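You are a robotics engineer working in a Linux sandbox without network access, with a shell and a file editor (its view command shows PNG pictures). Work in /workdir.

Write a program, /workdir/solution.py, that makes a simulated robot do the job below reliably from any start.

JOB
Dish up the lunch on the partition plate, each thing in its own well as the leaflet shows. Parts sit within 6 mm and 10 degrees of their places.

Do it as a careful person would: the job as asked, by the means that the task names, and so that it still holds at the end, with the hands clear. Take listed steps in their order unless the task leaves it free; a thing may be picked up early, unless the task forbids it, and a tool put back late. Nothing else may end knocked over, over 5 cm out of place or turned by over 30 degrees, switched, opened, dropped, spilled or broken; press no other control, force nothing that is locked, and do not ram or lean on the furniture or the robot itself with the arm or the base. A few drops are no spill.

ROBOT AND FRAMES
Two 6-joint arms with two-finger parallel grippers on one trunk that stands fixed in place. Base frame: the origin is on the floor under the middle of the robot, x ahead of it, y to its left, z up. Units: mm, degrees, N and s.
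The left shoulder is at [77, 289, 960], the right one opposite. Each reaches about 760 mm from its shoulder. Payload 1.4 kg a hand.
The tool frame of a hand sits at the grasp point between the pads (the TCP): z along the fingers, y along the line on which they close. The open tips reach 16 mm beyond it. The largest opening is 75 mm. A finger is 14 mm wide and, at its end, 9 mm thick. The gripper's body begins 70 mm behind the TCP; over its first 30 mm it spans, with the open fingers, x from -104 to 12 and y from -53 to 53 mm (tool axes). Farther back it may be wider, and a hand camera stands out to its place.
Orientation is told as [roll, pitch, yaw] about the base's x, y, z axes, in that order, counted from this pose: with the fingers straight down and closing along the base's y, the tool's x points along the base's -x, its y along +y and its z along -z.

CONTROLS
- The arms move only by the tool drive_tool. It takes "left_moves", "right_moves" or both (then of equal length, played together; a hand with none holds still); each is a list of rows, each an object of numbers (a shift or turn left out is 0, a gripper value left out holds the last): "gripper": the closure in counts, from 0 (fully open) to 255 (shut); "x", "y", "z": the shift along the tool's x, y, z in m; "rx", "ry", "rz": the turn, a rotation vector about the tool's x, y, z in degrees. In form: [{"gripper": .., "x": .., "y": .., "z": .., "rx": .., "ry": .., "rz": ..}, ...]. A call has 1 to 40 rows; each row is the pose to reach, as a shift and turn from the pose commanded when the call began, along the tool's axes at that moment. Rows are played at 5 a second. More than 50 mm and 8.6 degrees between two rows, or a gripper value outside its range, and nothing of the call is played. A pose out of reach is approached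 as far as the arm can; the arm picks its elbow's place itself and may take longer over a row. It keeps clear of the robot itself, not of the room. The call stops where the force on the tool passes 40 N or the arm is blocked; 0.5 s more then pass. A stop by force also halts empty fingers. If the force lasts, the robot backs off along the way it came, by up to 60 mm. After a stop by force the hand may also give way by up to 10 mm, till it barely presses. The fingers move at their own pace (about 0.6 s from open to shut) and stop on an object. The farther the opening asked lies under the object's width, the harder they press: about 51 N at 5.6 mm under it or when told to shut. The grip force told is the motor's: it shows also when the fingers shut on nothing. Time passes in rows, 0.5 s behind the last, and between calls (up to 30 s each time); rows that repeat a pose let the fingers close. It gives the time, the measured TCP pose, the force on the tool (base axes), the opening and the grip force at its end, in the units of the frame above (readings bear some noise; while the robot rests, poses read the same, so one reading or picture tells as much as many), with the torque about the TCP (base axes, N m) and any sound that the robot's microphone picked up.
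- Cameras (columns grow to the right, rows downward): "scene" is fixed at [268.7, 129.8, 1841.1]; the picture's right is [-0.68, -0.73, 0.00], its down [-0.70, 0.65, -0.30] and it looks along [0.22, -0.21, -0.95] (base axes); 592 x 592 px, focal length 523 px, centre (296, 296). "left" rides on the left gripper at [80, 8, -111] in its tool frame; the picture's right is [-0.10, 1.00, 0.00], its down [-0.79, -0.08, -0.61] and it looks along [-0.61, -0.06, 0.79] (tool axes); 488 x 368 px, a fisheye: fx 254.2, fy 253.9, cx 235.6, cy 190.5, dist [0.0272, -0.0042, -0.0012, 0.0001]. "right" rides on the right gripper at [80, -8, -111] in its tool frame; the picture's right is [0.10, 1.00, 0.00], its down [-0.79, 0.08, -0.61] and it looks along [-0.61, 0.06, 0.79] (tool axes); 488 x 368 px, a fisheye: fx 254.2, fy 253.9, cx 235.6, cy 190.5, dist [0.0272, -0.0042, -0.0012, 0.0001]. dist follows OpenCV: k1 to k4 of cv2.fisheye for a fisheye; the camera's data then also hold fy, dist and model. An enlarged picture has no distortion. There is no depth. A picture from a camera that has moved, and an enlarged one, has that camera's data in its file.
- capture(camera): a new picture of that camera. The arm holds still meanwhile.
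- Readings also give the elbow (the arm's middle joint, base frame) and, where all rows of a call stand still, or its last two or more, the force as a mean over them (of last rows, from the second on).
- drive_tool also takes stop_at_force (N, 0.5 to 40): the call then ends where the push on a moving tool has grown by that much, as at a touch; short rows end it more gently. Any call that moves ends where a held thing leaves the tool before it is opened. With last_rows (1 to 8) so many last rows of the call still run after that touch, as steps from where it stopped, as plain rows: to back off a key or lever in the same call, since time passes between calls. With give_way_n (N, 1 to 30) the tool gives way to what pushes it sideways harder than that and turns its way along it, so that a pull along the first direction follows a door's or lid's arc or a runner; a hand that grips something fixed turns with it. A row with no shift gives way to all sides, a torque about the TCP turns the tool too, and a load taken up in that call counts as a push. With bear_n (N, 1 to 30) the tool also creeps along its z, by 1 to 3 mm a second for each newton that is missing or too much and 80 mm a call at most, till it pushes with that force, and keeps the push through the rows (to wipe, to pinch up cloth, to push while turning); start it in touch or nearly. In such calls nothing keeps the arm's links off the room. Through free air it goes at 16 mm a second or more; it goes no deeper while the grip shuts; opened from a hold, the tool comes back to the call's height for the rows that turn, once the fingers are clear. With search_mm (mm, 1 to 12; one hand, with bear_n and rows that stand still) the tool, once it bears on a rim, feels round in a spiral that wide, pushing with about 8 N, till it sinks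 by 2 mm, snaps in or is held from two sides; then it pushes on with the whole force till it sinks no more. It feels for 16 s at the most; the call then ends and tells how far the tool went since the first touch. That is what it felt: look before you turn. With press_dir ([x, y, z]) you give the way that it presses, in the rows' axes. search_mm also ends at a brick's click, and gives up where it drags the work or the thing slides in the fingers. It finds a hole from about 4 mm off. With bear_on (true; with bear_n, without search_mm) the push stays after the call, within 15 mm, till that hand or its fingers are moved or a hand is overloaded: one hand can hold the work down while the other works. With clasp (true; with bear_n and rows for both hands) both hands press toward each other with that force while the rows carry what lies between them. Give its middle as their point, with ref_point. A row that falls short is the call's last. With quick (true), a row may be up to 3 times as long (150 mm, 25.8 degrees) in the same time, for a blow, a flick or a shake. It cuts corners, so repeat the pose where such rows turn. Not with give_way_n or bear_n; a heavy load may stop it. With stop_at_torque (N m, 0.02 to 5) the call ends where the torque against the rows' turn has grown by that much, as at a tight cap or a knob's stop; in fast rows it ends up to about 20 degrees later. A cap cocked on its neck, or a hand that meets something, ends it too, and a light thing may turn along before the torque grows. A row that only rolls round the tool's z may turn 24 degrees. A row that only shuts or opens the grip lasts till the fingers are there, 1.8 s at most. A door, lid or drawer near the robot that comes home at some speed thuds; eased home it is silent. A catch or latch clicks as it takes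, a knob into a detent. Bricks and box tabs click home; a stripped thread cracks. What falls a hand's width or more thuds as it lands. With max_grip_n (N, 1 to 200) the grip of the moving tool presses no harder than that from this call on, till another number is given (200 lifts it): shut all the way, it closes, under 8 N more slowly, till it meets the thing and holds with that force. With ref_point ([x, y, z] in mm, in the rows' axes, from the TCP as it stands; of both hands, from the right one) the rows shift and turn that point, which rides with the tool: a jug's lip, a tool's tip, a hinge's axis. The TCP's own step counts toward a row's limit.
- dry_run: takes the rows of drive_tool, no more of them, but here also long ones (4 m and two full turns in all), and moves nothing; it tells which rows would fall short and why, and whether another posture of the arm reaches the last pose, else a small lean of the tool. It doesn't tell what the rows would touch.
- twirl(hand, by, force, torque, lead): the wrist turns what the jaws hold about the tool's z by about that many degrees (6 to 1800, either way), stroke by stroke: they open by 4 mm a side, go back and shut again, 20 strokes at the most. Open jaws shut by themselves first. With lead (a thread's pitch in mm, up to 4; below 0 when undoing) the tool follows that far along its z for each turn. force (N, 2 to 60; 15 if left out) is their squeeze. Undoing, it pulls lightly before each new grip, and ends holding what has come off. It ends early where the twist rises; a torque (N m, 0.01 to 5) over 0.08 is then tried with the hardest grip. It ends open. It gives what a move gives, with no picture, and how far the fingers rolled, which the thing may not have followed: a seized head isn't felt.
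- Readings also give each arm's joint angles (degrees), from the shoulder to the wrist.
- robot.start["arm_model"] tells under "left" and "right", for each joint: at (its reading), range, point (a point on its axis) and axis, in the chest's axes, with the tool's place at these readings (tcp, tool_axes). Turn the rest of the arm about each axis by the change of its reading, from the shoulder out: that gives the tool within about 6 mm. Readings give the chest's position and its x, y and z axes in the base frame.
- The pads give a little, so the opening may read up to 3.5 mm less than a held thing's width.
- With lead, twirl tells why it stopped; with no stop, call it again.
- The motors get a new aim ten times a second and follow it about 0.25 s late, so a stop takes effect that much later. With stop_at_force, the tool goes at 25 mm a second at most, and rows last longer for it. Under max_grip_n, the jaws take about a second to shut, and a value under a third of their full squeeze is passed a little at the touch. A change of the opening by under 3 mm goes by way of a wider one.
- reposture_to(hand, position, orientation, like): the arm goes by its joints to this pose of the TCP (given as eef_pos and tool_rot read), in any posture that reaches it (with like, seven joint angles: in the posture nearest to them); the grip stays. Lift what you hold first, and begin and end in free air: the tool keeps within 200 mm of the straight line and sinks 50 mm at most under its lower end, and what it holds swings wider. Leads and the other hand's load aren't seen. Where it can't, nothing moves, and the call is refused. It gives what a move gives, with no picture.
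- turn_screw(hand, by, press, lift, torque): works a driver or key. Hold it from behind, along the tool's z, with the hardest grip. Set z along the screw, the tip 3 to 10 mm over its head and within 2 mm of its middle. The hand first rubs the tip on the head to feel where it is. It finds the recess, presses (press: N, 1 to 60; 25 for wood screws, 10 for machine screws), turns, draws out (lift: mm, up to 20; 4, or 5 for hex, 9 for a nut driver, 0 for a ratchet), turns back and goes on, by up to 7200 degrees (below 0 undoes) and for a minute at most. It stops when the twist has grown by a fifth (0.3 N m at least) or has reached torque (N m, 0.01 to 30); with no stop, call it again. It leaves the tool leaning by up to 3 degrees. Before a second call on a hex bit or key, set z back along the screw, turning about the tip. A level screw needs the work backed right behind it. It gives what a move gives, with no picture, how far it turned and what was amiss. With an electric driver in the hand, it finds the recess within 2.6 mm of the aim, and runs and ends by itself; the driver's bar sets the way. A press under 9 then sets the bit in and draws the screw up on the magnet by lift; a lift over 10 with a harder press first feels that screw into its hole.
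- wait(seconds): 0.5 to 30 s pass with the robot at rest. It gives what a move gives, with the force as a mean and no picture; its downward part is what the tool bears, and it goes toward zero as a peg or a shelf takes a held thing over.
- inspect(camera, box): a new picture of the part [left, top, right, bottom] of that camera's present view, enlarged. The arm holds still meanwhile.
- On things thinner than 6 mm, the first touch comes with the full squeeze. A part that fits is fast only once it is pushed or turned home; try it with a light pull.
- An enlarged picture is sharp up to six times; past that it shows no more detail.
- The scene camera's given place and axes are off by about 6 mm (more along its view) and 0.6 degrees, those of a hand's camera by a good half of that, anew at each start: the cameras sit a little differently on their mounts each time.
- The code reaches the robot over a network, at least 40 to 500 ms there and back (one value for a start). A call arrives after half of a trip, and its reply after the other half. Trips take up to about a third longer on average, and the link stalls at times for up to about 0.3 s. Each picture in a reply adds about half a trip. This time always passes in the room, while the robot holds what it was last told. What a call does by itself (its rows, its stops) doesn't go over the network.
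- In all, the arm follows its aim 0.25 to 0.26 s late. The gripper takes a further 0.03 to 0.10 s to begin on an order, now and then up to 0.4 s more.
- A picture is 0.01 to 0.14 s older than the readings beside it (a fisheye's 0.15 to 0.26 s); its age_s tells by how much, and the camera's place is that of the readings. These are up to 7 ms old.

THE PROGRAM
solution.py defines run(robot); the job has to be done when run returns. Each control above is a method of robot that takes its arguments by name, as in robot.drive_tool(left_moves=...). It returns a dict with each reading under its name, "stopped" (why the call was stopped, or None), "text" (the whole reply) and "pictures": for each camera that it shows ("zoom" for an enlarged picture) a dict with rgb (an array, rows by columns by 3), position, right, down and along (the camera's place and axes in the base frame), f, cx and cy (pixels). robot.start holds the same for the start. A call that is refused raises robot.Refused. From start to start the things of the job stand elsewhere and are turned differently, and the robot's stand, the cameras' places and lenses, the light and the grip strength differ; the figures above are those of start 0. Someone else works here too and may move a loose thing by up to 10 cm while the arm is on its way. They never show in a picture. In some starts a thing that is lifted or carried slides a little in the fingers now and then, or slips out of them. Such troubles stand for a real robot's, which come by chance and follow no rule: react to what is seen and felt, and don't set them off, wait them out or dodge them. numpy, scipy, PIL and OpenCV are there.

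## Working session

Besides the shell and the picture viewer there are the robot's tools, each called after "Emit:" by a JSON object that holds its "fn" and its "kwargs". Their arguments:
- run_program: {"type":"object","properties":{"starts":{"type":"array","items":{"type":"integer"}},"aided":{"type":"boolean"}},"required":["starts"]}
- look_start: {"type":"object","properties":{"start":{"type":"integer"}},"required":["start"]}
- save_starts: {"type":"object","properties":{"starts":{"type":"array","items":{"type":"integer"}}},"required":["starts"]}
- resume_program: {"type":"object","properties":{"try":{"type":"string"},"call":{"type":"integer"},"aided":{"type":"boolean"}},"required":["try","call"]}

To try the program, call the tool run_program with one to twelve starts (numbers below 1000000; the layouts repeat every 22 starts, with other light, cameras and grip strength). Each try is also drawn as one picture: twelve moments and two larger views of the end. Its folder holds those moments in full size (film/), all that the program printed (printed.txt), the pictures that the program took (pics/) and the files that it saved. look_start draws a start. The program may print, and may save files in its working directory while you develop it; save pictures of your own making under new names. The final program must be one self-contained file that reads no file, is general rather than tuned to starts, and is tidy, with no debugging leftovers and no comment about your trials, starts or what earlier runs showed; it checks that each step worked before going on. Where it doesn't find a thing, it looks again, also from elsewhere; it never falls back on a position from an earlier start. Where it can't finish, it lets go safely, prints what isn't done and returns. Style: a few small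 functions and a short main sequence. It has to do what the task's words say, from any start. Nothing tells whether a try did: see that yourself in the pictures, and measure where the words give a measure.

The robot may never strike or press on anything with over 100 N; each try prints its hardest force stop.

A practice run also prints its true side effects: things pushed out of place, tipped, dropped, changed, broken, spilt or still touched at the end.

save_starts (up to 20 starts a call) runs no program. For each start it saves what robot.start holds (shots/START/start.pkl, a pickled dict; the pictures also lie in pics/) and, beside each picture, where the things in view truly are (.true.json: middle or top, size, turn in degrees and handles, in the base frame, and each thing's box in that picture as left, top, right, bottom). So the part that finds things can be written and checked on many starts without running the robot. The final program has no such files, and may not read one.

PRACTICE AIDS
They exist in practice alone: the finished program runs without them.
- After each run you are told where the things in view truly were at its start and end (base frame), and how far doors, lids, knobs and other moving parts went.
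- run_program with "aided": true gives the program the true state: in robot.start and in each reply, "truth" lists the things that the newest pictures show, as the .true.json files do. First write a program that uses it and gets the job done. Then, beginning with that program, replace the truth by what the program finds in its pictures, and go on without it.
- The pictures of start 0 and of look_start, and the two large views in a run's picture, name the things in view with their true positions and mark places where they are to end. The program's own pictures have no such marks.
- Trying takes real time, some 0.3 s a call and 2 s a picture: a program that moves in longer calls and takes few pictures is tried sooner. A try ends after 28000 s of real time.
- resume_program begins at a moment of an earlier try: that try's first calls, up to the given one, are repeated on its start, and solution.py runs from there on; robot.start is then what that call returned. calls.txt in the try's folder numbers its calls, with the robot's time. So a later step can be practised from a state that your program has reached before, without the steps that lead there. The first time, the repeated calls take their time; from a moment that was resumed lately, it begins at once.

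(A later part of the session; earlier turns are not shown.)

```bash
cd /workdir; cat src/a_geometry.py src/b_view.py
```

```text
"""Dish up the lunch on the partition plate, in the order and the wells that the leaflet shows.

The hand cameras find the plate and the things, and the plate serves to calibrate both arms.
Each thing is then looked at, moved by the best-suited hand and grip, and looked at again.
Lengths are in mm and angles in degrees; a pose is a 4 x 4 matrix in the base frame.
"""
from dataclasses import dataclass
from itertools import product

import cv2
import numpy as np
from numpy.linalg import inv, norm
from scipy import ndimage
from scipy.optimize import least_squares, linear_sum_assignment
from scipy.spatial.transform import Rotation


# ---------------------------------------------------------------- geometry

def shift(x=0.0, y=0.0, z=0.0):
    pose = np.eye(4)
    pose[:3, 3] = x, y, z
    return pose


def twist(step):
    """The pose(s) given by a shift and a rotation vector."""
    step = np.asarray(step, float)
    pose = np.tile(np.eye(4), step.shape[:-1] + (1, 1))
    pose[..., :3, :3] = Rotation.from_rotvec(step[..., 3:], degrees=True).as_matrix()
    pose[..., :3, 3] = step[..., :3]
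    return pose


def untwist(pose):
    return np.r_[pose[:3, 3], Rotation.from_matrix(pose[:3, :3]).as_rotvec(degrees=True)]


def turn(axis, degrees):
    """The turn(s) about the axis 'x', 'y' or 'z'."""
    return twist(np.multiply.outer(degrees, np.eye(6)[3 + "xyz".index(axis)]))


def carry(pose, points):
    """Points given in the frame of the pose(s), told in the frame outside."""
    return points @ np.swapaxes(pose[..., :3, :3], -1, -2) + pose[..., None, :3, 3]


def bearing(vector):
    return np.degrees(np.arctan2(vector[..., 1], vector[..., 0]))


def slant(pose):
    return np.degrees(np.arccos(np.clip(pose[..., 2, 2], -1, 1)))


def wrap(degrees):
    return (degrees + 180) % 360 - 180


def circle(radius, z=0.0, x=0.0, y=0.0, count=32):
    angles = np.linspace(0, 2 * np.pi, count, endpoint=False)
    return np.c_[x + radius * np.cos(angles), y + radius * np.sin(angles), np.full(count, z)]


def lathe(*profile):
    """Points on a round body, from pairs of radius and height."""
    return np.vstack([circle(radius, z) for radius, z in profile])


def block(xs, ys, zs):
    return np.array(list(product(xs, ys, zs)), float)


# ---------------------------------------------------------------- the arms' build

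SHOULDERS = {"left": np.array([60.0, 300, 960]), "right": np.array([60.0, -300, 960])}
SHOULDER_OUT, UPPER_ARM, FOREARM, WRIST_LINK = 20.0, 264.0, 252.3, 73.9
WRIST = np.array([-44, 0, -166.4])  # in the tool frame
ELBOW_CRANK = 13.76
DOWN = np.diag([-1.0, 1, -1, 1])
UP = np.array([0.0, 0, 1])
OPEN = 75.0


def tool_pose(position, roll=0, pitch=0, yaw=0):
    return shift(*position) @ turn("z", yaw) @ turn("y", pitch) @ turn("x", roll) @ DOWN


class Posture:
    """The arm's joints for one pose of the tool or a stack of them."""

    def __init__(self, hand, tool):
        self.fingers, back = tool[..., :3, 2], -tool[..., :3, 0]
        self.wrist = tool[..., :3, :3] @ WRIST + tool[..., :3, 3]
        arm = self.wrist - SHOULDERS[hand]
        self.out = arm * [1, 1, 0] / norm(arm[..., :2], axis=-1, keepdims=True)
        self.side = np.cross(UP, self.out)
        lean = np.arctan2(np.sum(self.fingers * self.out, -1), -self.fingers[..., 2])
        self.hinge = self.out * np.cos(lean)[..., None] + UP * np.sin(lean)[..., None]
        self.shoulder = SHOULDERS[hand] + SHOULDER_OUT * self.out
        self.forearm_end = self.wrist + WRIST_LINK * np.cross(self.hinge, self.side)
        span = self.forearm_end - self.shoulder
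        self.stretch = norm(span, axis=-1)
        bend = np.arccos(np.clip((self.stretch ** 2 - UPPER_ARM ** 2 - FOREARM ** 2) / (2 * UPPER_ARM * FOREARM), -1, 1))
        rise = (np.arctan2(np.sum(span * self.out, -1), span[..., 2])
                - np.arctan2(FOREARM * np.sin(bend), UPPER_ARM + FOREARM * np.cos(bend)))
        self.elbow = self.shoulder + UPPER_ARM * (self.out * np.sin(rise)[..., None] + UP * np.cos(rise)[..., None])
        self.bend = np.degrees(bend)
        self.pitch = 180 - np.degrees(rise + bend + lean) - ELBOW_CRANK
        self.sway = np.degrees(np.arcsin(np.sum(self.fingers * self.side, -1)))
        self.roll = np.degrees(np.arctan2(-np.sum(np.cross(self.hinge, back) * self.fingers, -1),
                                          np.sum(self.hinge * back, -1)))

    def strain(self):
        """0 at ease, 1 at the edge of what the arm does safely."""
        stretched = np.clip((self.stretch - 440) / 40, 0, 1)
        return np.max([(self.stretch - 470) / 36, (abs(self.pitch) - 74 + 12 * stretched) / 10,
                       (abs(self.sway) - 60) / 20, (abs(self.roll) - 100) / 14, (self.bend - 140) / 15,
                       0 * stretched], axis=0)

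    def axes(self):
        return [(self.shoulder - SHOULDER_OUT * self.out, UP), (self.shoulder, self.side), (self.elbow, self.side),
                (self.forearm_end, self.side), (self.wrist, self.hinge), (self.wrist, self.fingers)]

    def loads(self):
        """The torque of the arm's own weight on each joint, in N m."""
        masses = [(0, self.shoulder), (1.5, (self.shoulder + self.elbow) / 2), (1.0, (self.elbow + self.forearm_end) / 2),
                  (0.5, self.forearm_end), (0.4, self.wrist), (0.7, self.wrist + 76 * self.fingers)]
        return np.array([-9.81e-3 * np.cross(sum(kg * (at - point) for kg, at in masses[joint:]), UP) @ axis
                         for joint, (point, axis) in enumerate(self.axes())])


def finger(opening, side):
    """The corners of one finger in the tool frame."""
    sections = [(16, -5.5, 2.7), (0, -18.5, 6), (-32, -44, 21), (-47, -69, 24), (-70, -96, 25)]
    return np.array([(x, side * (opening / 2 + y), z) for z, rear, thick in sections
                     for x, y in ((6, 0), (6, thick), (rear, 0), (rear, 2.7))], float)


# ---------------------------------------------------------------- pictures

TONES = np.array([[1 / 3, 1, 0], [1 / 3, -1, 1], [1 / 3, 0, -1]], np.float32)  # brightness, red-green, green-blue


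class View:
    """A picture of a hand camera, with the poses that the camera and the tool truly had."""

    def __init__(self, picture, read, opening, calibration):
        self.lens, self.read, self.white = picture, read, np.zeros(3, np.float32)
        self.place(calibration)
        self.light = cv2.GaussianBlur(picture["rgb"].astype(np.float32) + 15, (0, 0), 0.7)
        self.free = np.zeros(self.light.shape[:2], np.uint8)
        cv2.circle(self.free, (int(picture["cx"]), int(picture["cy"])), 268, 1, -1)
        for part in finger(opening, 1), finger(opening, -1), block((-20, 9), (-50, 50), (-72, -100)):
            self.hide(carry(self.tool, part), 5)
        self.free[[0, -1]] = self.free[:, [0, -1]] = 0

    def place(self, calibration):
        self.tool = calibration.tool(self.read)
        self.camera = self.tool @ calibration.mount

    def hide(self, points, margin=0):
        hull = cv2.convexHull(self.pixels(points).astype(np.int32))
        cv2.fillConvexPoly(self.free, hull, 0)
        cv2.polylines(self.free, [hull], True, 0, 2 * margin + 1)

    def pixels(self, points):
        seen = (points - self.camera[:3, 3]) @ self.camera[:3, :3]
        off_axis = np.hypot(seen[..., 0], seen[..., 1]) + 1e-9
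        angle = np.arctan2(off_axis, seen[..., 2])
        scale = angle * np.polyval([*self.lens["dist"][::-1], 1], np.minimum(angle, 1.3) ** 2) / off_axis
        return (seen[..., :2] * scale[..., None] * (self.lens["f"], self.lens["fy"])
                + (self.lens["cx"] - 0.5, self.lens["cy"] - 0.5))

    def tones(self, points):
        """The colours, against the plate's steel, of those of the points that are in sight."""
        light, free = self.sample(self.pixels(points)[None])
        return np.log(light[free]) @ TONES - self.white

    def sample(self, pixels):
        """The colours at a sheet of pixels, and whether the hand leaves them in sight."""
        pixels = pixels.astype(np.float32)
        return (cv2.remap(self.light, pixels, None, cv2.INTER_LINEAR, borderMode=cv2.BORDER_REPLICATE),
                cv2.remap(self.free, pixels, None, cv2.INTER_NEAREST) > 0)


def sharpness(ray):
    """How finely a camera at the end of that ray shows a level patch: 1 from 200 mm straight above."""
    return np.maximum(ray[..., 2], 0) * 200 ** 2 / norm(ray, axis=-1) ** 3


class Grid:
    """A level patch of the room, cut into square cells."""

    def __init__(self, low, high, cell=3.0):
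        self.low, self.cell = np.array(low, float), cell
        self.xy = np.stack(np.meshgrid(*(np.arange(a, b, cell) for a, b in zip(low, high)), indexing="ij"), -1)

    def window(self, middle, reach):
        return tuple(slice(a, b + 1) for a, b in zip(self.index(middle - reach), self.index(middle + reach)))

    def seen(self, view, z, cells=...):
        """The picture as from straight above, for things at that height, and how sharp it is there."""
        points = np.insert(self.xy[cells], 2, z, axis=-1)
        light, free = view.sample(view.pixels(points))
        ray = view.camera[:3, 3] - points
        return cv2.transform(np.log(light), TONES.T) - view.white, free * sharpness(ray)

    def kernel(self, radius):
        """Offsets from a middle cell, as complex numbers."""
        steps = np.arange(-int(radius / self.cell), int(radius / self.cell) + 1) * self.cell
        return steps[:, None] + 1j * steps

    def index(self, xy):
        cells = np.round((xy - self.low) / self.cell).astype(int)
        return tuple(np.clip(cells[..., axis], 0, self.xy.shape[axis] - 1) for axis in (0, 1))

    def peaks(self, score, spacing, count):
        """The best local maxima, as pairs of score and place."""
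        top = (score == ndimage.maximum_filter(score, int(2 * spacing / self.cell) + 1)) & (score > 0)
        order = np.argsort(-score[top])[:count]
        return list(zip(score[top][order], self.xy[top][order]))


def correlate(image, kernel):
    return cv2.filter2D(image.astype(np.float32), -1, kernel.astype(np.float32), borderType=cv2.BORDER_CONSTANT)


def ring_score(grid, tone, free, radius):
    """How well edges run round each cell at that radius (up to 1), and the share of the ring in sight."""
    slope = np.gradient(tone, axis=0) + 1j * np.gradient(tone, axis=1)
    free = cv2.erode(free.astype(np.uint8), np.ones((3, 3)))
    edges = free * (slope ** 2).sum(-1) / ((abs(slope) ** 2).sum(-1) + 0.025 ** 2)
    offsets = grid.kernel(radius + 6)
    ring = np.exp(-0.5 * ((abs(offsets) - radius) / 2) ** 2)
    ring /= ring.sum()
    facing = ring * np.exp(2j * np.angle(offsets))
    share = correlate(free, ring)
    return (correlate(edges.real, facing.real) + correlate(edges.imag, facing.imag)) / np.maximum(share, 0.6), share


# ---------------------------------------------------------------- fitting shapes to edges

def hollow_edge(tones):
    """The plate's wells are darker than its top."""
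    return np.gradient(tones[..., 0] - tones[..., 1] / 3, axis=1) * 30


def any_edge(tones):
    return norm(np.gradient(tones, axis=1) * [0.5, 1, 1], axis=-1) * 22


def blue_edge(tones):
    return np.gradient(tones[..., 1] + tones[..., 2], axis=1) * 12


def bright_line(tones):
    """A steel rim."""
    light = np.pad(tones[..., 0] - tones[..., 1] / 2 - tones[..., 2] / 2, ((0, 0), (4, 4)), "edge")
    return (light[:, 4:-4] - (light[:, :-8] + light[:, 8:]) / 2) * 5


@dataclass
class Curve:
    """A flat loop on a body or, if solid, the silhouette of a convex cloud of points."""
    points: np.ndarray
    response: callable
    solid: bool = False
    facing: int = 0  # seen only from above (1) or below (-1) in the body's frame

    def trace(self, view, pose):
        """Points along the curve as this view shows it, and the way that it runs there."""
        points = self.points
        if self.solid:
            pixels = view.pixels(carry(pose, points)).astype(np.float32)
            corners = points[cv2.convexHull(pixels, clockwise=True, returnPoints=False)[:, 0]]
            corners = np.vstack([corners, corners[:1]])
            run = np.r_[0, np.cumsum(norm(np.diff(view.pixels(carry(pose, corners)), axis=0), axis=1))]
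            marks = np.linspace(0, run[-1], 48, endpoint=False)
            points = np.stack([np.interp(marks, run, column) for column in corners.T], 1)
        return points, np.roll(points, -1, 0) - np.roll(points, 1, 0)


def match_edges(view, pose, curves, reach):
    """For points on the curves: the nearest clear edge across them, within `reach` pixels."""
    steps = np.arange(-reach - 2, reach + 2.1, 0.5)
    found = [np.zeros((0, 7))]
    for curve in curves:
        if curve.facing * ((inv(pose) @ view.camera)[2, 3] - curve.points[0, 2]) < 0:
            continue
        points, ways = curve.trace(view, pose)
        pixels = view.pixels(carry(pose, points))
        along = view.pixels(carry(pose, points + ways / 100)) - pixels
        across = np.c_[-along[:, 1], along[:, 0]] / (norm(along, axis=1, keepdims=True) + 1e-9)
        light, free = view.sample(pixels[:, None] + steps[:, None] * across[:, None])
        response = curve.response(light / light.mean(1, keepdims=True) @ TONES)
        clear = np.clip(response, 0, None)
        best = (clear / (clear + 1) * np.exp(-0.5 * (steps / reach) ** 2))[:, 2:-2].argmax(1) + 2
        rows = np.arange(len(points))
        for _ in range(2):
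            best = np.clip(best + np.sign(response[rows, best + 1] - response[rows, best - 1]).astype(int)
                           * (np.maximum(response[rows, best + 1], response[rows, best - 1]) > response[rows, best]),
                           1, len(steps) - 2)
        before, peak, after = (response[rows, best + k] for k in (-1, 0, 1))
        offset = steps[best] + 0.25 * np.clip((after - before) / np.maximum(2 * peak - before - after, 1e-6), -2, 2)
        found.append(np.c_[points, across, offset, np.clip(peak, 0, 1)][free[:, len(steps) // 2]])
    return np.split(np.vstack(found), [3, 5, 6], axis=1)


def fit(views, pose, curves, leeway, reaches=(8, 6, 4, 3, 2, 2)):
    """Shift and turn a body onto its edges. Gives the pose, the share of edges met, and how many were in sight."""
    start, nudges = pose, twist(np.eye(6) * 0.01)
    for reach in reaches:
        slopes, offsets, weights = [], [], []
        for view in views:
            points, across, offset, clearness = match_edges(view, pose, curves, reach)
            moved = view.pixels(carry(pose @ nudges, points)) - view.pixels(carry(pose, points))
            slopes.append((moved * across).sum(-1).T * 100)
            offsets.append(offset[:, 0])
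            weights.append(clearness[:, 0])
        slopes, offsets, weights = np.vstack(slopes), np.concatenate(offsets), np.concatenate(weights)
        stiffness, step = np.diag(4.0 / np.square(leeway)), np.zeros(6)
        for width in reach, reach / 3, reach / 5:
            trust = slopes.T * weights / (1 + ((offsets - slopes @ step) / width) ** 2)
            step = np.linalg.solve(trust @ slopes + stiffness, trust @ offsets + stiffness @ untwist(inv(pose) @ start))
        pose = pose @ twist(step)
    met = weights * np.exp(-0.5 * ((offsets - slopes @ step) / 0.8) ** 2)
    return pose, met.sum() / max(len(met), 24), len(met)
```

```bash
cd /workdir; cat src/c_plate.py src/d_things.py
```

```text
# ---------------------------------------------------------------- the plate

TABLE_TOP, MAT_TOP, PLATE_TOP, WELL_DEPTH = 740.0, 750.0, 764.0, 12.0
PLATE_HALF = np.array([135.0, 180])
WELLS = {  # x (away from the spoon's slot), y and radius, in the plate's frame
    "dal": (99.3, 144, 27.7), "rasam": (99.3, 72, 27.7), "greens": (99.3, 0, 27.7), "curd": (99.3, -72, 27.7),
    "tumbler": (99.3, -144, 27.7), "rice": (-12.5, 0, 52.6), "spice": (25.4, -135, 29.2), "cashew": (-50.5, -135, 29.2),
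    "vadai": (25.4, 135, 31.7), "cake": (-50.5, 135, 31.7), "left ball": (-112, 135, 17.7), "right ball": (-112, -135, 17.7)}
SLOT = (-112, 0)


def plate_curves():
    wells = [Curve(circle(radius, 0, x, y, int(radius)), hollow_edge) for x, y, radius in WELLS.values()]
    bend = circle(19.3, count=16)
    corners = np.vstack([np.roll(bend, -4 * k, 0)[:5] + [*(PLATE_HALF - 18) * signs, 0]
                         for k, signs in enumerate([(1, 1), (-1, 1), (-1, -1), (1, -1)])])
    border = np.vstack([np.linspace(a, b, int(norm(b - a) / 9) + 1, endpoint=False)
                        for a, b in zip(corners, np.roll(corners, -1, 0))])
    return wells + [Curve(border[::-1], hollow_edge)]


PLATE_CURVES = plate_curves()


def level(pose):
    """The plate's pose with its height and levelness put right."""
    return shift(*pose[:2, 3], PLATE_TOP) @ turn("z", bearing(pose[:3, 0]))


def fit_plate(view, guess, tries=6):
    """The plate's pose as one view shows it, or None."""
    random = np.random.default_rng(0)
    best = None, 0.55
    for attempt in range(tries):
        start = guess @ twist(random.normal(size=6) * [6, 6, 6, 2, 2, 2] * min(attempt, 1))
        pose, share, count = fit([view], start, PLATE_CURVES, [30, 30, 30, 8, 8, 8], (14, 10, 7, 5, 3, 2, 2))
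        if share > best[1] and count > 150:
            best = pose, share
        if best[1] > 0.75:
            break
    return best


def steel_colour(views, plate):
    points = carry(plate, block(np.arange(-120, 121, 10), np.arange(-160, 161, 10), [0]))
    return np.median(np.vstack([view.tones(points) + view.white for view in views]), axis=0)


def search_plate(view):
    """Look for the pattern of the wells anywhere in a view. Gives the pose and the share of edges met."""
    grid = Grid((150, -400), (800, 400))
    tone, sharp = grid.seen(view, PLATE_TOP)
    rings = {radius: ndimage.maximum_filter(ring_score(grid, tone, sharp > 0, radius)[0], 7)
             for radius in {well[2] for well in WELLS.values()}}
    guesses = []
    for yaw in range(0, 360, 5):
        score = sum(rings[radius][grid.index(grid.xy[::2, ::2] + carry(turn("z", yaw), np.array([[x, y, 0]]))[0, :2])]
                    for x, y, radius in WELLS.values())
        x, y = grid.xy[::2, ::2].reshape(-1, 2)[score.argmax()]
        guesses.append((score.max(), x, y, yaw))
    return max((fit_plate(view, shift(x, y, PLATE_TOP) @ turn("z", yaw), 4) for _, x, y, yaw in sorted(guesses)[-4:]),
               key=lambda found: found[1])


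# ---------------------------------------------------------------- calibration

FINGERTIPS = [Curve(np.array([(x, side * (OPEN / 2 + 0.3 + y), z) for x, y, z in (
    (5.7, 0, 16), (5.7, 2.7, 16), (-5.5, 0, 16), (-5.5, 2.7, 16), (5.7, 0, -6), (5.7, 6.7, -6), (-23.4, 0, -6))]),
    hollow_edge, solid=True) for side in (1, -1)]


class Calibration:
    """How a hand and its camera truly stand, against what the motors read."""
    USUAL = np.r_[np.zeros(6), 0.05, 0.11, 0.5, 0.64, np.zeros(9)]
    SPREAD = np.r_[[2.5] * 6, 0.05, 0.08, 0.2, 0.2, [3.5] * 3, [0.4] * 3, [1.5] * 3]

    def __init__(self, hand, told_mount, changes=0.0):
        self.hand, self.told_mount = hand, told_mount
        self.offsets, self.sag, mount, self.base = np.split(self.USUAL + self.SPREAD * changes, [6, 10, 16])
        self.mount = told_mount @ twist(mount)

    def tool(self, read):
        posture = Posture(self.hand, read)
        points, axes = np.swapaxes(posture.axes(), 0, 1)
        errors = self.offsets + np.r_[0, self.sag, 0] * posture.loads()
        joints = twist(np.c_[points, axes * errors[:, None]])
        joints[:, :3, 3] -= np.einsum("jab,jb->ja", joints[:, :3, :3], points)
        return np.linalg.multi_dot([shift(*self.base), *joints, read])

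    def reading(self, true):
        """What the motors read when the tool truly stands so."""
        read = true
        for _ in range(4):
            read = true @ inv(self.tool(read)) @ read
        return read


@dataclass
class Sighting:
    """What one picture measures in its camera's frame: the plate's pose and the place of the TCP."""
    read: np.ndarray
    plate: np.ndarray
    tcp: np.ndarray


def sight(view, plate):
    masked, view.free = view.free, np.ones_like(view.free)
    tool, share, _ = fit([view], view.tool, FINGERTIPS, [5, 5, 5, 0.01, 0.01, 0.01], (10, 7, 5, 3, 2, 2))
    view.free = masked
    tcp = (inv(view.camera) @ tool)[:3, 3] if share > 0.5 else np.full(3, np.nan)
    return Sighting(view.read, inv(view.camera) @ plate, tcp)


def calibrate(arms, plate):
    """Put right the calibration of these arms, and give the plate's pose, so that all sightings agree."""
    def misfit(values):
        moved, errors = plate @ twist([*values[:2], 0, 0, 0, values[2]]), [values[3:]]
        for arm, changes in zip(arms, np.split(values[3:], len(arms))):
            arm.calibration = trial = Calibration(arm.hand, arm.calibration.told_mount, changes)
            for seen in arm.sightings:
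                error = untwist(inv(trial.tool(seen.read)) @ moved @ inv(trial.mount @ seen.plate)) / np.repeat([0.8, 0.22], 3)
                errors += [error / (1 + error @ error / 25) ** 0.4, np.nan_to_num(inv(trial.mount)[:3, 3] - seen.tcp)]
        return np.concatenate(errors)

    values = least_squares(misfit, np.zeros(3 + len(arms) * len(Calibration.USUAL)), ftol=1e-3, max_nfev=15).x
    misfit(values)
    return plate @ twist([*values[:2], 0, 0, 0, values[2]])


# ---------------------------------------------------------------- the things

def likeness(tones, colour):
    spread = np.array([0.3, 0.05, 0.05]) + np.abs(colour) * [0, 0.12, 0.3]
    return np.exp((tones - np.float32(colour)) ** 2 @ np.float32(-0.5 / spread ** 2))


@dataclass(eq=False)
class Kind:
    """A sort of thing. Its frame has z up and its origin in the middle of its underside."""
    name: str
    colour: tuple  # of its patch, against steel
    patch: np.ndarray  # points on its upper face
    curves: list
    radius: float
    height: float
    face: float  # the height of its round outline
    grips: np.ndarray  # poses of the tool in its frame
    width: float  # between the fingers
    squeeze: float
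    clarity: float  # the share of its edges that a good picture shows
    tilts: bool = True
    length: float = 0.0  # along y, beyond the radius

    def body(self):
        ring = lathe((0.8 * self.radius, 0), (self.radius, self.face))[::2]
        return np.vstack([ring + [0, y, 0] for y in {-self.length, 0, self.length}])

    def match(self, tones):
        return likeness(tones, self.colour)


def grip(height, tilt, depth):
    """The tool, leaning by `tilt`, on a body's axis at `height`, with the fingertips `depth` below that."""
    sin, cos = abs(np.sin(np.radians(tilt))), abs(np.cos(np.radians(tilt)))
    x = max(0.0, 6 - depth / (sin + cos))
    z = max(0.0, 16 - (depth - (6 - x) * sin) / cos)
    return shift(z=height) @ turn("y", -tilt) @ DOWN @ shift(-x * np.sign(tilt), 0, -z)


def grips(height, depth, tilts=(0, 10, 20, 25, 30, 35, 40, 45, 50)):
    return np.array([grip(height, tilt, depth) for tilt in tilts])


def disc(inner, outer, z):
    return lathe(*((radius, z) for radius in np.linspace(inner, outer, 4)))


def pillow(radius, bulge, height):
    """A round, flat body with a rounded edge."""
    return lathe(*((radius - bulge + bulge * np.cos(angle), height / 2 * (1 + np.sin(angle)))
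                   for angle in np.linspace(-np.pi / 2, np.pi / 2, 9)))


def rim(radius, z):
    return Curve(circle(radius, z, count=64), bright_line, facing=1)


def cup(name, colour, radius, face, depth):
    return Kind(name, colour, disc(3, 17, face - 4), [rim(radius, face)], 29, face + 2, face,
                grips(face - 1, depth), 57, 25, 0.9)


def sweet(name, colour, radius, height):
    return Kind(name, colour, disc(9, 20, height - 4), [Curve(pillow(radius, 11, height), any_edge, solid=True)],
                27, height, height / 2, grips(height / 2, height / 2 - 2.5), 53, 14, 0.8)


DAL = cup("dal cup", (-0.65, 0.29, 1.0), 27.7, 35.3, 15)
RASAM = cup("rasam cup", (-0.75, 0.54, 0.25), 27.7, 35.3, 15)
GREENS = cup("greens cup", (-0.78, -0.26, 0.41), 27.7, 35.3, 15)
CURD = cup("curd cup", (0.1, -0.01, 0.01), 27.7, 35.3, 15)
SPICE = cup("spice powder cup", (-0.33, 0.21, 0.31), 28.1, 23.2, 10)
CASHEW = cup("cashew cup", (-0.03, 0.12, 0.3), 28.1, 23.2, 10)
VADAI = sweet("vadai", (-0.13, 0.25, 0.5), 26.5, 19)
CAKE = sweet("jaggery cake", (-0.52, 0.3, 0.16), 26.8, 16)
BALL = Kind("sesame ball", (-0.6, 0.04, 0.03), disc(2, 10, 20),
            [Curve(pillow(15.6, 15.6, 31.2) + UP, any_edge, solid=True), Curve(circle(16.7, 14), bright_line)],
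            17, 32, 16, grips(16, 8), 33, 12, 0.65, tilts=False)
RICE = Kind("rice bowl", (0.05, 0, 0.02), disc(5, 38, 35), [rim(56.8, 41), Curve(circle(47.7, 30.5), any_edge)], 58, 42, 41,
            np.concatenate([shift(0, side * 55.5, 37) @ turn("x", -side * 12) @ grips(0, 7) for side in (1, -1)]), 4, 200, 0.65)
TUMBLER = Kind("tumbler", (-0.2, 0.03, 0.02), disc(3, 17, 70),
               [rim(28.2, 72), Curve(lathe((23, 0), (28.6, 72.5)), any_edge, solid=True),
                Curve(circle(23), any_edge, facing=-1)], 29, 75, 72,
               np.concatenate([grips(70, 15, (-35, -20, 0, 10, 20, 30, 40, 50))]
                              + [shift(z=height) @ turn("y", -np.array(tilts)) @ DOWN @ shift(z=-6) for height, tilts in (
                                  (60, (-65, -50, 55, 60, 65, 70)), (38, (-130, -110, -90, -70, -50, 70, 90, 110, 120, 130)),
                                  (14, (120, 130, 135, 140, 145)))]), 54, 25, 0.55)
SPOON = Kind("spoon", (-0.48, -0.35, -0.34), block((-3, 0, 3), np.arange(-55, 1, 5), [11]),
             [Curve(block((-7, 7), (-63, 8), (2, 13)), blue_edge, solid=True),
              Curve(circle(1, 6) * [13.9, 20, 1] + [0, 44, 0], any_edge)], 11, 15, 8,
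             np.concatenate([shift(y=-18) @ turn("z", yaw) @ grips(9, 5, (-15, 0, 15, 30)) for yaw in (90, -90)]),
             15, 25, 0.7, tilts=False, length=53)

LYING = shift(z=25.7) @ turn("y", 86) @ shift(z=-36)  # the tumbler on its side, its mouth toward +x


@dataclass(eq=False)
class Thing:
    kind: Kind
    well: tuple  # its place in the plate's frame
    pose: np.ndarray = None
    placed: bool = False

    def middle(self):
        return carry(self.pose, UP[None] * self.kind.height / 2)[0]


def lunch():
    """The leaflet's steps, in their order."""
    steps = [(DAL, "dal"), (RASAM, "rasam"), (GREENS, "greens"), (CURD, "curd"), (TUMBLER, "tumbler"), (RICE, "rice"),
             (SPICE, "spice"), (CASHEW, "cashew"), (VADAI, "vadai"), (CAKE, "cake")]
    things = [Thing(kind, (*WELLS[well][:2], -WELL_DEPTH)) for kind, well in steps]
    things += [Thing(kind, (*WELLS[well][:2], kind.height - WELL_DEPTH)) for kind, well in steps[-2:]]
    things += [Thing(SPOON, (*SLOT, -WELL_DEPTH))]
    return things + [Thing(BALL, (*WELLS[well][:2], -WELL_DEPTH)) for well in ("left ball", "right ball")]


# ---------------------------------------------------------------- finding things

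def is_lying(kind, pose):
    return kind is TUMBLER and slant(pose) > 45


def best_views(views, kind, pose, count=3):
    """The sharpest of the views that have the thing in sight."""
    outline = carry(pose, circle(min(kind.radius, 30), kind.face, count=12))
    worth = [sharpness(view.camera[:3, 3] - outline[0]) * max(len(view.tones(outline)) - 7, 0) for view in views]
    return [views[k] for k in np.argsort(worth)[::-1][:count] if worth[k] > max(0.4, 0.25 * max(worth))]


def colour_match(views, kind, pose):
    patch = carry(pose, 42 * UP[None]) + disc(3, 14, 12) if is_lying(kind, pose) else carry(pose, kind.patch)
    tones = np.vstack([view.tones(patch) for view in views])
    return kind.match(tones.mean(0)) if len(tones) else 0.0


def examine(views, kind, guess):
    """Fit a thing near a guessed pose. Gives how well it is borne out (0 to 1) and the pose."""
    views = best_views(views, kind, guess)
    if not views:
        return 0.0, guess
    if kind is SPOON or is_lying(kind, guess):
        starts = [(guess, [12, 12, 12, 12, 2, 0.01] if kind is TUMBLER else [12, 12, 4, 1, 0.01, 20], 0)]
    else:
        face, down = carry(guess, UP[None] * kind.face)[0], shift(z=-kind.face)
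        starts = [(shift(*face) @ down, [12, 12, 8, 0.01, 0.01, 0.01], 0)]
        if kind.tilts:
            starts += [(shift(*face) @ turn("z", yaw) @ turn("y", min(18, 500 / kind.radius)) @ down,
                        [12, 12, 8, 10, 10, 0.01], 0.07) for yaw in range(0, 360, 90)]
    fits = [(*fit(views, start, kind.curves, leeway)[:2], doubt) for start, leeway, doubt in starts]
    pose, share, _ = max(fits, key=lambda found: found[1] - found[2])
    sunk = max(TABLE_TOP - 4 - carry(pose, kind.body())[:, 2].min(), 0)
    return share / kind.clarity * colour_match(views, kind, pose) ** 0.5 * np.exp(-(sunk / 10) ** 2), pose


class Scan:
    """Maps over a patch of the table that tell where each kind of thing may be."""

    def __init__(self, views, grid):
        self.views, self.grid, self.layers = views, grid, {}

    def layer(self, z):
        """For each view: the cells that it shows well, their colours at that height, and how sharp they are."""
        if z not in self.layers:
            windows = [self.grid.window(view.camera[:2, 3], 330) for view in self.views]
            self.layers[z] = [(cells, *self.grid.seen(view, z, cells)) for view, cells in zip(self.views, windows)
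                              if self.grid.xy[cells].size > 400]
        return self.layers[z]

    def blend(self, z, rate):
        """The mean over the views, the sharpest counting most, of what `rate` makes of each."""
        total, weight = np.zeros((2, *self.grid.xy.shape[:2]))
        for cells, tone, sharp in self.layer(z):
            score, sure = rate(tone, sharp > 0)
            total[cells] += score * (sure * sharp) ** 2
            weight[cells] += (sure * sharp) ** 2
        return total / (weight + 0.005)

    def colour(self, kind, tone, free, radius):
        patch = abs(self.grid.kernel(radius)) <= radius
        share = correlate(free, patch)
        return kind.match(correlate(tone * free[..., None], patch) / np.maximum(share, 1)[..., None])

    def round_places(self, kind, floor):
        def rate(tone, free):
            ring, share = ring_score(self.grid, tone, free, kind.radius - 1)
            return cv2.dilate(ring * self.colour(kind, tone, free, 0.6 * kind.radius), np.ones((3, 3))), share > 0.7

        score = cv2.GaussianBlur(self.blend(round((floor + kind.face) / 4) * 4, rate), (0, 0), 1)
        return [shift(*xy, floor) for _, xy in self.grid.peaks(score - 0.03, 25, 4)]

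    def long_places(self, kind, z, half_width, half_length):
        """Where, and which way, a bar of the thing's colour lies between two stretches of another."""
        match = self.blend(z, lambda tone, free: (kind.match(tone), free))
        yaws, scores = np.arange(0, 180, 15), []
        for yaw in yaws:
            at = self.grid.kernel(half_length + half_width + 20) * np.exp(-1j * np.radians(yaw))
            bars = [(abs(at.real) < half_length) & (abs(at.imag - side * (half_width + 14)) < (6 if side else half_width))
                    for side in (0, 1, -1)]
            inside, left, right = (correlate(match, bar / bar.sum()) for bar in bars)
            scores.append(inside - np.maximum(left, right))
        return [shift(*xy, MAT_TOP - 5) @ turn("z", yaws[np.argmax(scores, 0)[self.grid.index(xy)]] + turned)
                for _, xy in self.grid.peaks(np.max(scores, 0) - 0.1, 40, 4) for turned in (0, 180)]

    def guesses(self, kind):
        if kind is SPOON:
            return [place @ shift(z=5) @ turn("z", 90) @ shift(y=28) for place in self.long_places(kind, MAT_TOP + 8, 6, 33)]
        if kind is TUMBLER:
            return (self.round_places(kind, TABLE_TOP) + self.round_places(kind, MAT_TOP)
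                    + [place @ LYING for place in self.long_places(kind, TABLE_TOP + 36, 20, 30)])
        return self.round_places(kind, MAT_TOP - 2)


def overlap(kind, pose, other):
    apart = norm(Thing(kind, (), pose).middle()[:2] - other.middle()[:2])
    return apart < 0.75 * (kind.radius + other.kind.radius)


def search(views, grid, wanted, known):
    """Look all over the grid for the wanted things. Sets the poses of those found and gives the rest."""
    scan = Scan(views, grid)
    finds = [(*examine(views, kind, guess), kind) for kind in dict.fromkeys(thing.kind for thing in wanted)
             for guess in scan.guesses(kind)]
    wanted, known = list(wanted), list(known)
    for score, pose, kind in sorted(finds, key=lambda found: -found[0]):
        thing = next((thing for thing in wanted if thing.kind is kind), None)
        if thing and score > 0.3 and not any(overlap(kind, pose, other) for other in known):
            thing.pose, thing.score = pose, score
            wanted.remove(thing)
            known.append(thing)
    return wanted
```

```bash
cd /workdir; cat tmp/lib.py; echo ------; cat tmp/t4.py; echo ------; cat tmp/t16.py; echo -----; cat exp/core0.py exp/e5.py; echo ----; cat tmp/truth.py; python3 tmp/truth.py | head -80
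```

```text
import glob,sys,pickle,time,json
for f in sorted(glob.glob('/workdir/src/*.py')): exec(compile(open(f).read(),f,'exec'))
from PIL import Image
np.set_printoptions(suppress=True,precision=2,linewidth=200)
def save(f,a): Image.fromarray(np.clip(a,0,255).astype(np.uint8)).save(f)
def rd(e): return tool_pose(e['r'][e['hand']+'_eef_pos'],*e['r'][e['hand']+'_tool_rot'])
def told(e):
    p=e['pic']; return inv(rd(e))@twist(np.r_[p['position'],Rotation.from_matrix(np.stack([p['right'],p['down'],p['along']],1)).as_rotvec(degrees=True)])
def mkview(e,cal): return View(e['pic'],rd(e),e['r'][e['hand']+'_grip_width'],cal)
def true_plate(truth):
    t=[t for t in truth if 'plate' in t['name']][0]; return shift(*t['centre'][:2],764)@turn('z',t['yaw']+90)
def draw(v,pose,curves,im=None,k=2,col=(0,255,255)):
    if im is None: im=cv2.resize(v.lens['rgb'],None,fx=k,fy=k,interpolation=cv2.INTER_CUBIC)
    for c in curves:
        for u in v.pixels(carry(pose,c.trace(v,pose)[0])):
            if abs(u).max()<3000: cv2.circle(im,tuple(((u+.5)*k*16-8).astype(int).tolist()),12,col,-1,cv2.LINE_AA,4)
    return im
def sheet(f,ims,cols):
    ims=list(ims)
    while len(ims)%cols: ims.append(ims[0]*0)
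    save(f,np.vstack([np.hstack(ims[i:i+cols]) for i in range(0,len(ims),cols)]))
def loadrun(s):
    D=pickle.load(open(f'runs/008_start{s}/log.pkl','rb')); D['cal'],plate=pickle.load(open(f'tmp/cal{s}.pkl','rb'))
    D['plate']=plate; D['W']=plate@inv(true_plate(D['truth']))
    for e in D['log']: e['v']=mkview(e,D['cal'][e['hand']])
    for h in SHOULDERS:
        V=[e['v'] for e in D['log'] if e['hand']==h]; w=steel_colour(V[:13],plate)
        for v in V: v.white=w
    return D
NAMES={'dal c':'dal','rasam':'rasam','green':'greens','curd ':'curd','small':'tumbler','rice ':'rice','spice':'spice','cashe':'cashew','vadai':'vadai','jagge':'cake','sesam':'ball','blue-':'spoon'}
def crop(v,centre,half,size=200):
    u=v.pixels(np.array([centre],float))[0]; w=half*v.lens['f']/norm(centre-v.camera[:3,3]); k=size/2/w
    A=np.array([[k,0,size/2-k*u[0]],[0,k,size/2-k*u[1]]])
    return cv2.warpAffine(v.lens['rgb'],A,(size,size),flags=cv2.INTER_CUBIC),A
def over(im,A,v,pose,curves,col=(0,255,255)):
    for c in curves:
        for p in v.pixels(carry(pose,c.trace(v,pose)[0])): cv2.circle(im,tuple((A@[*p,1]*16).astype(int).tolist()),10,col,-1,cv2.LINE_AA,4)
    return im
def now(e):
    t=e['thing']; c=[x for x in e['truth'] if x['name']==t['name']]
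    return min(c,key=lambda x:norm(np.array(x['centre'])-t['centre'])) if c else t
------
exec(open('tmp/lib.py').read())
from types import SimpleNamespace as NS
for s in (0,2,7,9,6,11):
    D=pickle.load(open(f'runs/008_start{s}/log.pkl','rb')); P=true_plate(D['truth']); t=time.time(); arms=[]
    for h in SHOULDERS:
        L=[e for e in D['log'] if e['hand']==h and e['tag']!='hover']; a=NS(hand=h,sightings=[],calibration=Calibration(h,told(L[0]))); arms.append(a)
        for e in L[4:]+L[:4]:
            if Posture(h,rd(e)).stretch>510: continue
            v=mkview(e,a.calibration)
            p,q=search_plate(v) if not a.sightings else fit_plate(v,plate)
            if p is None: continue
            if not a.sightings: plate=level(p)
            a.sightings.append(sight(v,p))
            if e['tag']=='survey': a.sightings[-1].tcp[:]=np.nan
            if len(a.sightings) in (1,4): plate=calibrate([a],plate)
    plate=calibrate(arms,plate); print(s,'%.0fs'%(time.time()-t),untwist(inv(P)@plate))
    for a in arms:
        c=a.calibration; E=np.array([untwist(inv(c.tool(x.read))@plate@inv(c.mount@x.plate)) for x in a.sightings]); print('  ',a.hand,len(E),np.median(abs(E),0),c.offsets,c.sag,untwist(inv(c.told_mount)@c.mount),np.nanmean([inv(c.mount)[:3,3]-x.tcp for x in a.sightings],0),np.nanstd([x.tcp for x in a.sightings],0))
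    pickle.dump(({a.hand:a.calibration for a in arms},plate),open(f'tmp/cal{s}.pkl','wb'))
------
exec(open('tmp/lib.py').read())
KN={'dal':DAL,'rasam':RASAM,'greens':GREENS,'curd':CURD,'tumbler':TUMBLER,'rice':RICE,'spice':SPICE,'cashew':CASHEW,'vadai':VADAI,'cake':CAKE,'ball':BALL,'spoon':SPOON}
for s in map(int,sys.argv[1:]):
    D=loadrun(s); L=[e for e in D['log'] if e['tag']=='survey']; V=[e['v'] for e in L]; t0=time.time()
    scan=Scan(V,Grid((150,-600),(880,620))); print('---',s)
    for k,kind in KN.items():
        T=[t for e in (L[0],L[-1]) for t in e['truth'] if NAMES.get(t['name'][:5])==k]; out=[]
        for g in scan.guesses(kind):
            q,p=examine(V,kind,g); m=Thing(kind,(),p).middle(); d=[m-carry(D['W'],np.array([t['centre']]))[0] for t in T]; i=np.argmin(norm(d,axis=1))
            out.append('*%.2f %s t%.0f/%d'%(q,np.round(d[i]).astype(int),slant(p),T[i]['tilt']) if norm(d[i])<20 else '%.2f@%d,%d'%(q,*m[:2]) if q>.2 else '.')
        print(k.ljust(8),' | '.join(out))
    print('%.0fs'%(time.time()-t0))
-----
import numpy as np, pickle
from scipy.spatial.transform import Rotation as Rot
DOWN=np.diag([-1.,1,-1])
def pose(p,rpy):
    T=np.eye(4); T[:3,:3]=Rot.from_euler('xyz',rpy,degrees=True).as_matrix()@DOWN; T[:3,3]=p; return T
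def rpy(T): return Rot.from_matrix(T[:3,:3]@DOWN).as_euler('xyz',degrees=True)
BASE={'left':np.array([60,300,960.]),'right':np.array([60,-300,960.])}
def ik(hand,T):
    x,z=T[:3,0],T[:3,2]
    w=T[:3,3]-44*x-166.4*z-BASE[hand]
    az=np.arctan2(w[1],w[0]); rad=np.array([np.cos(az),np.sin(az),0]); side=np.array([-np.sin(az),np.cos(az),0])
    lean=np.arctan2(z@rad,-z[2]); j5=np.arcsin(z@side)
    r=np.hypot(w[0],w[1])-20-73.9*np.sin(lean); h=w[2]+73.9*np.cos(lean)
    d=np.hypot(r,h)
    if d>516: return None,d
    bend=np.pi-np.arccos((264**2+252.3**2-d*d)/(2*264*252.3))
    sh=np.arctan2(r,h)-np.arctan2(252.3*np.sin(bend),264+252.3*np.cos(bend))
    ax=rad*np.cos(lean)+np.array([0,0,np.sin(lean)])
    j6=np.arctan2(np.cross(ax,-x)@-z,ax@-x)
    return np.degrees([az,sh,bend+np.radians(13.76),np.pi-sh-bend-lean-np.radians(13.76),j5,j6]),d
class Arm:
    def __init__(s,robot,hand):
        s.robot,s.hand,s.r=robot,hand,robot.start
    def T(s): return pose(s.r[s.hand+'_eef_pos'],s.r[s.hand+'_tool_rot'])
    def move(s,G,step=40,grip=None,hold=0,**kw):
        T=s.T(); a,b=rpy(T),rpy(G)
        n=int(max(np.linalg.norm(G[:3,3]-T[:3,3])/step,np.linalg.norm(b-a)/7))+1
        rows=[]
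        for t in np.linspace(0,1,n+1)[1:]:
            D=np.linalg.inv(T)@pose(T[:3,3]*(1-t)+G[:3,3]*t,a*(1-t)+b*t)
            rows.append(dict(zip(['x','y','z','rx','ry','rz'],map(float,[*D[:3,3]/1000,*Rot.from_matrix(D[:3,:3]).as_rotvec(degrees=True)]))))
        rows+=[dict(rows[-1])]*hold
        if grip is not None: rows[0]['gripper']=grip
        s.r=s.robot.drive_tool(**{s.hand+'_moves':rows},**kw)
        return s.r
class Arm2(Arm):
    def __init__(s,*a):
        super().__init__(*a); s.cmd=s.meas()
    def meas(s): return Arm.T(s)
    def T(s): return s.cmd
    def move(s,G,**kw):
        r=super().move(G,**kw); s.cmd=G
        if r['stopped'] or 'reach' in r['text']:
            print('   !!',[l for l in r['text'].split('\n') if not l.startswith(('left_','right_','chest','clock'))]); s.cmd=s.meas()
        return r
def run(robot):
    np.set_printoptions(suppress=True,linewidth=200,precision=1)
    for h,s in (('right',-1),('left',1)):
        a=Arm2(robot,h)
        a.move(pose([300,s*230,900],[0,0,0]))
        az=-s*15
        for lean in (0,10,20,35,50):
            for d in (460,480,495,505,512):
                for r in np.arange(300,760,1.):
                    G=pose(BASE[h]+[r*np.cos(np.radians(az)),r*np.sin(np.radians(az)),-85],[0,-lean,az])
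                    if ik(h,G)[1]>=d: break
                if ik(h,G)[0][3]>86: continue
                r0=a.move(G,step=20); r=a.r=robot.wait(seconds=2)
                print(h[0],lean,d,ik(h,G)[0][1:4],np.array(r0[h+'_eef_pos'])-G[:3,3],np.array(r[h+'_eef_pos'])-G[:3,3],np.array(r[h+'_joint angles'])[[1,3,4]]-ik(h,G)[0][1:4],r[h+'_contact_force'])
            a.move(pose([400,s*230,875],[0,-lean,az]))
        a.move(pose([250,s*380,960],[0,0,0]))
    print('\n'*3000)
----
import json
for s in range(20):
    T={}
    for c in ['scene','left','right']:
        for t in json.load(open(f'shots/{s}/pics/000_{c}.true.json'))['things']:
            T[(t['name'],tuple(t['centre']))]=t
    print('---',s,len(T))
    print('; '.join(f"{k[0][:8]} {int(t['centre'][0])},{int(t['centre'][1])},{int(t['foot_top_z'][0])}"+(f" y{t['yaw']:.0f}" if k[0][:3] in('par','blu','sma') else '')+(f" t{t['tilt']}" if t['tilt'] else '') for k,t in sorted(T.items())))
--- 0 16
blue-han 586,-354,750 y173; cashew c 641,-443,750; curd cup 434,361,750; dal cup 540,367,750; greens c 551,239,750; jaggery  417,-409,750; jaggery  544,-275,750; partitio 543,-30,750 y-90; rasam cu 419,220,750; rice bow 719,346,750; sesame b 425,-483,740; sesame b 481,-334,750; small tu 784,233,731 y-43 t85; spice po 639,-279,750; vadai 392,-297,750; vadai 528,-444,750
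--- 1 16
blue-han 553,-233,750 y-90; cashew c 483,-284,750; curd cup 237,450,750; dal cup 352,459,750; greens c 244,259,750; jaggery  264,-335,750; jaggery  333,-163,750; partitio 395,43,750 y176; rasam cu 258,352,750; rice bow 591,380,736 t11; sesame b 274,-243,750; sesame b 345,-300,750; small tu 567,266,750 y-4; spice po 477,-185,750; vadai 240,-177,750; vadai 403,-321,750
--- 2 16
blue-han 605,-290,750 y-90; cashew c 542,-408,750; curd cup 408,388,750; dal cup 520,260,750; greens c 430,280,750; jaggery  299,-383,750; jaggery  441,-242,750; partitio 440,20,750 y-90; rasam cu 310,311,750; rice bow 655,371,735 t9; sesame b 363,-334,750; sesame b 613,-184,750; small tu 684,177,733 y84 t85; spice po 521,-298,750; vadai 273,-277,735 t19; vadai 447,-378,750
--- 3 16
blue-han 608,-235,750 y-90; cashew c 565,-369,734 t17; curd cup 442,343,750; dal cup 433,457,750; greens c 663,282,740; jaggery  443,-169,750; jaggery  531,-284,750; partitio 443,76,750 y-90; rasam cu 279,356,733 t25; rice bow 564,430,750; sesame b 376,-169,750; sesame b 550,-150,750; small tu 705,242,727 y-79 t85; spice po 335,-265,750; vadai 274,-194,737 t18; vadai 442,-332,750
--- 4 16
blue-han 655,-240,750 y-90; cashew c 618,-354,750; curd cup 325,446,733 t25; dal cup 451,413,750; greens c 551,391,750; jaggery  408,-375,739 t16; jaggery  490,-175,750; partitio 490,70,750 y-90; rasam cu 323,306,733 t23; rice bow 675,373,750; sesame b 319,-262,740; sesame b 465,-242,750; small tu 738,203,740 y74; spice po 591,-168,750; vadai 324,-190,734 t21; vadai 490,-310,750
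--- 5 16
blue-han 555,-190,750 y-90; cashew c 478,-269,750; curd cup 268,442,750; dal cup 358,525,750; greens c 394,418,750; jaggery  222,-266,737 t17; jaggery  396,-169,750; partitio 390,120,750 y-90; rasam cu 222,356,734 t21; rice bow 529,458,750; sesame b 216,-99,740; sesame b 309,-120,750; small tu 643,303,728 y-69 t85; spice po 488,-159,750; vadai 236,-190,750; vadai 326,-245,750
--- 6 16
blue-han 551,-386,750 y83; cashew c 485,-340,750; curd cup 272,419,750; dal cup 398,373,750; greens c 434,253,750; jaggery  297,-399,750; jaggery  405,-323,750; partitio 390,20,750 y-90; rasam cu 219,260,734 t19; rice bow 622,295,738 t7; sesame b 219,-262,740; sesame b 294,-317,750; small tu 653,77,722 y-87 t85; spice po 507,-255,750; vadai 355,-210,750; vadai 445,-427,736 t16
--- 7 16
blue-han 555,-240,750 y-90; cashew c 397,-351,750; curd cup 385,439,750; dal cup 542,319,750; greens c 401,313,750; jaggery  314,-323,750; jaggery  390,-175,750; partitio 390,70,750 y-90; rasam cu 264,338,750; rice bow 510,425,750; sesame b 210,-223,740; sesame b 465,-265,750; small tu 567,215,750 y178; spice po 485,-180,750; vadai 310,-220,750; vadai 502,-374,738 t18
--- 8 16
blue-han 565,-253,750 y-81; cashew c 479,-427,736 t16; curd cup 284,422,750; dal cup 380,390,750; greens c 388,306,750; jaggery  249,-387,750; jaggery  345,-390,750; partitio 390,20,750 y-90; rasam cu 238,279,750; rice bow 558,384,750; sesame b 319,-303,750; sesame b 401,-242,750; small tu 544,250,750 y163; spice po 485,-230,750; vadai 320,-215,750; vadai 464,-324,750
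--- 9 16
blue-han 558,-339,750 y-89; cashew c 407,-379,750; curd cup 251,334,750; dal cup 523,120,750; greens c 513,217,750; jaggery  247,-425,750; jaggery  392,-276,750; partitio 402,-88,750 y178; rasam cu 280,154,750; rice bow 505,326,750; sesame b 222,-344,740; sesame b 331,-424,750; small tu 649,89,740 y-171; spice po 487,-280,750; vadai 292,-277,750; vadai 407,-474,736 t18
--- 10 16
blue-han 655,-240,750 y-90; cashew c 585,-290,750; curd cup 380,458,750; dal cup 541,469,750; greens c 493,298,750; jaggery  398,-340,750; jaggery  514,-180,750; partitio 490,70,750 y-90; rasam cu 369,320,750; rice bow 684,437,750; sesame b 440,-248,750; sesame b 595,-214,750; small tu 730,119,728 y49 t85; spice po 630,-374,737 t18; vadai 321,-171,735 t19; vadai 502,-340,750
--- 11 16
blue-han 557,-256,750 y-101; cashew c 485,-290,750; curd cup 242,438,750; dal cup 400,432,750; greens c 635,184,740; jaggery  340,-363,734 t26; jaggery  390,-175,750; partitio 390,70,750 y-90; rasam cu 374,308,750; rice bow 510,425,750; sesame b 259,-313,750; sesame b 568,-58,750; small tu 540,292,750 y2; spice po 475,-191,750; vadai 228,-205,734 t24; vadai 445,-373,735 t18
--- 12 16
blue-han 564,-232,750 y-98; cashew c 514,-416,735 t26; curd cup 273,414,750; dal cup 370,367,750; greens c 416,251,750; jaggery  290,-360,750; jaggery  390,-225,750; partitio 390,20,750 y-90; rasam cu 239,297,750; rice bow 510,375,750; sesame b 368,-433,740; sesame b 471,-336,750; small tu 630,209,740 y106; spice po 485,-230,750; vadai 225,-233,737 t21; vadai 404,-297,750
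--- 13 16
blue-han 555,-340,750 y-90; cashew c 544,-458,750; curd cup 269,321,750; dal cup 622,93,740; greens c 375,349,750; jaggery  268,-434,750; jaggery  370,-269,750; partitio 390,-30,750 y-90; rasam cu 290,230,750; rice bow 525,341,750; sesame b 449,-373,750; sesame b 460,-459,750; small tu 408,266,750 y-6; spice po 485,-280,750; vadai 250,-261,750; vadai 361,-441,750
--- 14 16
blue-han 661,-338,750 y-89; cashew c 590,-467,733 t23; curd cup 374,363,750; dal cup 476,340,750; greens c 499,235,750; jaggery  405,-472,736 t19; jaggery  528,-254,750; partitio 491,-30,750 y-89; rasam cu 367,223,750; rice bow 588,345,750; sesame b 358,-339,750; sesame b 489,-363,750; small tu 717,285,740 y160; spice po 584,-368,750; vadai 395,-267,750; vadai 479,-438,750
--- 15 16
blue-han 518,-278,750 y-161; cashew c 484,-187,750; curd cup 304,471,750; dal cup 399,458,750; greens c 314,347,750; jaggery  262,-353,750; jaggery  390,-175,750; partitio 390,70,750 y-90; rasam cu 220,331,737 t20; rice bow 523,445,750; sesame b 242,-231,750; sesame b 316,-179,750; small tu 490,324,750 y-121; spice po 516,-372,736 t20; vadai 246,-161,750; vadai 373,-331,750
--- 16 16
blue-han 605,-340,750 y-90; cashew c 520,-419,750; curd cup 375,378,750; dal cup 448,345,750; greens c 395,269,750; jaggery  333,-452,750; jaggery  398,-262,750; partitio 440,-30,750 y-90; rasam cu 273,243,733 t23; rice bow 667,230,736 t8; sesame b 269,-207,740; sesame b 421,-482,740; small tu 668,61,740 y-178; spice po 479,-270,750; vadai 297,-320,750; vadai 413,-404,750
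--- 17 16
blue-han 675,-283,750 y-85; cashew c 578,-408,750; curd cup 352,366,750; dal cup 459,316,750; greens c 530,214,750; jaggery  390,-410,750; jaggery  467,-315,750; partitio 490,-30,750 y-90; rasam cu 321,238,733 t21; rice bow 673,296,750; sesame b 314,-403,740; sesame b 520,-485,740; small tu 739,147,740 y14; spice po 591,-293,750; vadai 370,-289,750; vadai 490,-410,750
--- 18 16
blue-han 605,-190,750 y-90; cashew c 503,-229,750; curd cup 422,436,750; dal cup 543,363,750; greens c 660,323,740; jaggery  301,-299,750; jaggery  440,-125,750; partitio 440,120,750 y-90; rasam cu 384,345,750; rice bow 560,475,750; sesame b 259,-102,740; sesame b 408,-236,750; small tu 684,212,725 y-92 t85; spice po 516,-122,750; vadai 332,-212,750; vadai 539,-318,736 t23
--- 19 16
blue-han 572,-373,750 y95; cashew c 458,-303,750; curd cup 221,380,734 t21; dal cup 326,425,750; greens c 393,287,750; jaggery  390,-225,750; jaggery  496,-416,736 t23; partitio 390,20,750 y-90; rasam cu 290,280,750; rice bow 508,366,750; sesame b 307,-210,750; sesame b 411,-437,740; small tu 659,220,724 y102 t86; spice po 485,-230,750; vadai 246,-235,750; vadai 258,-303,750
```

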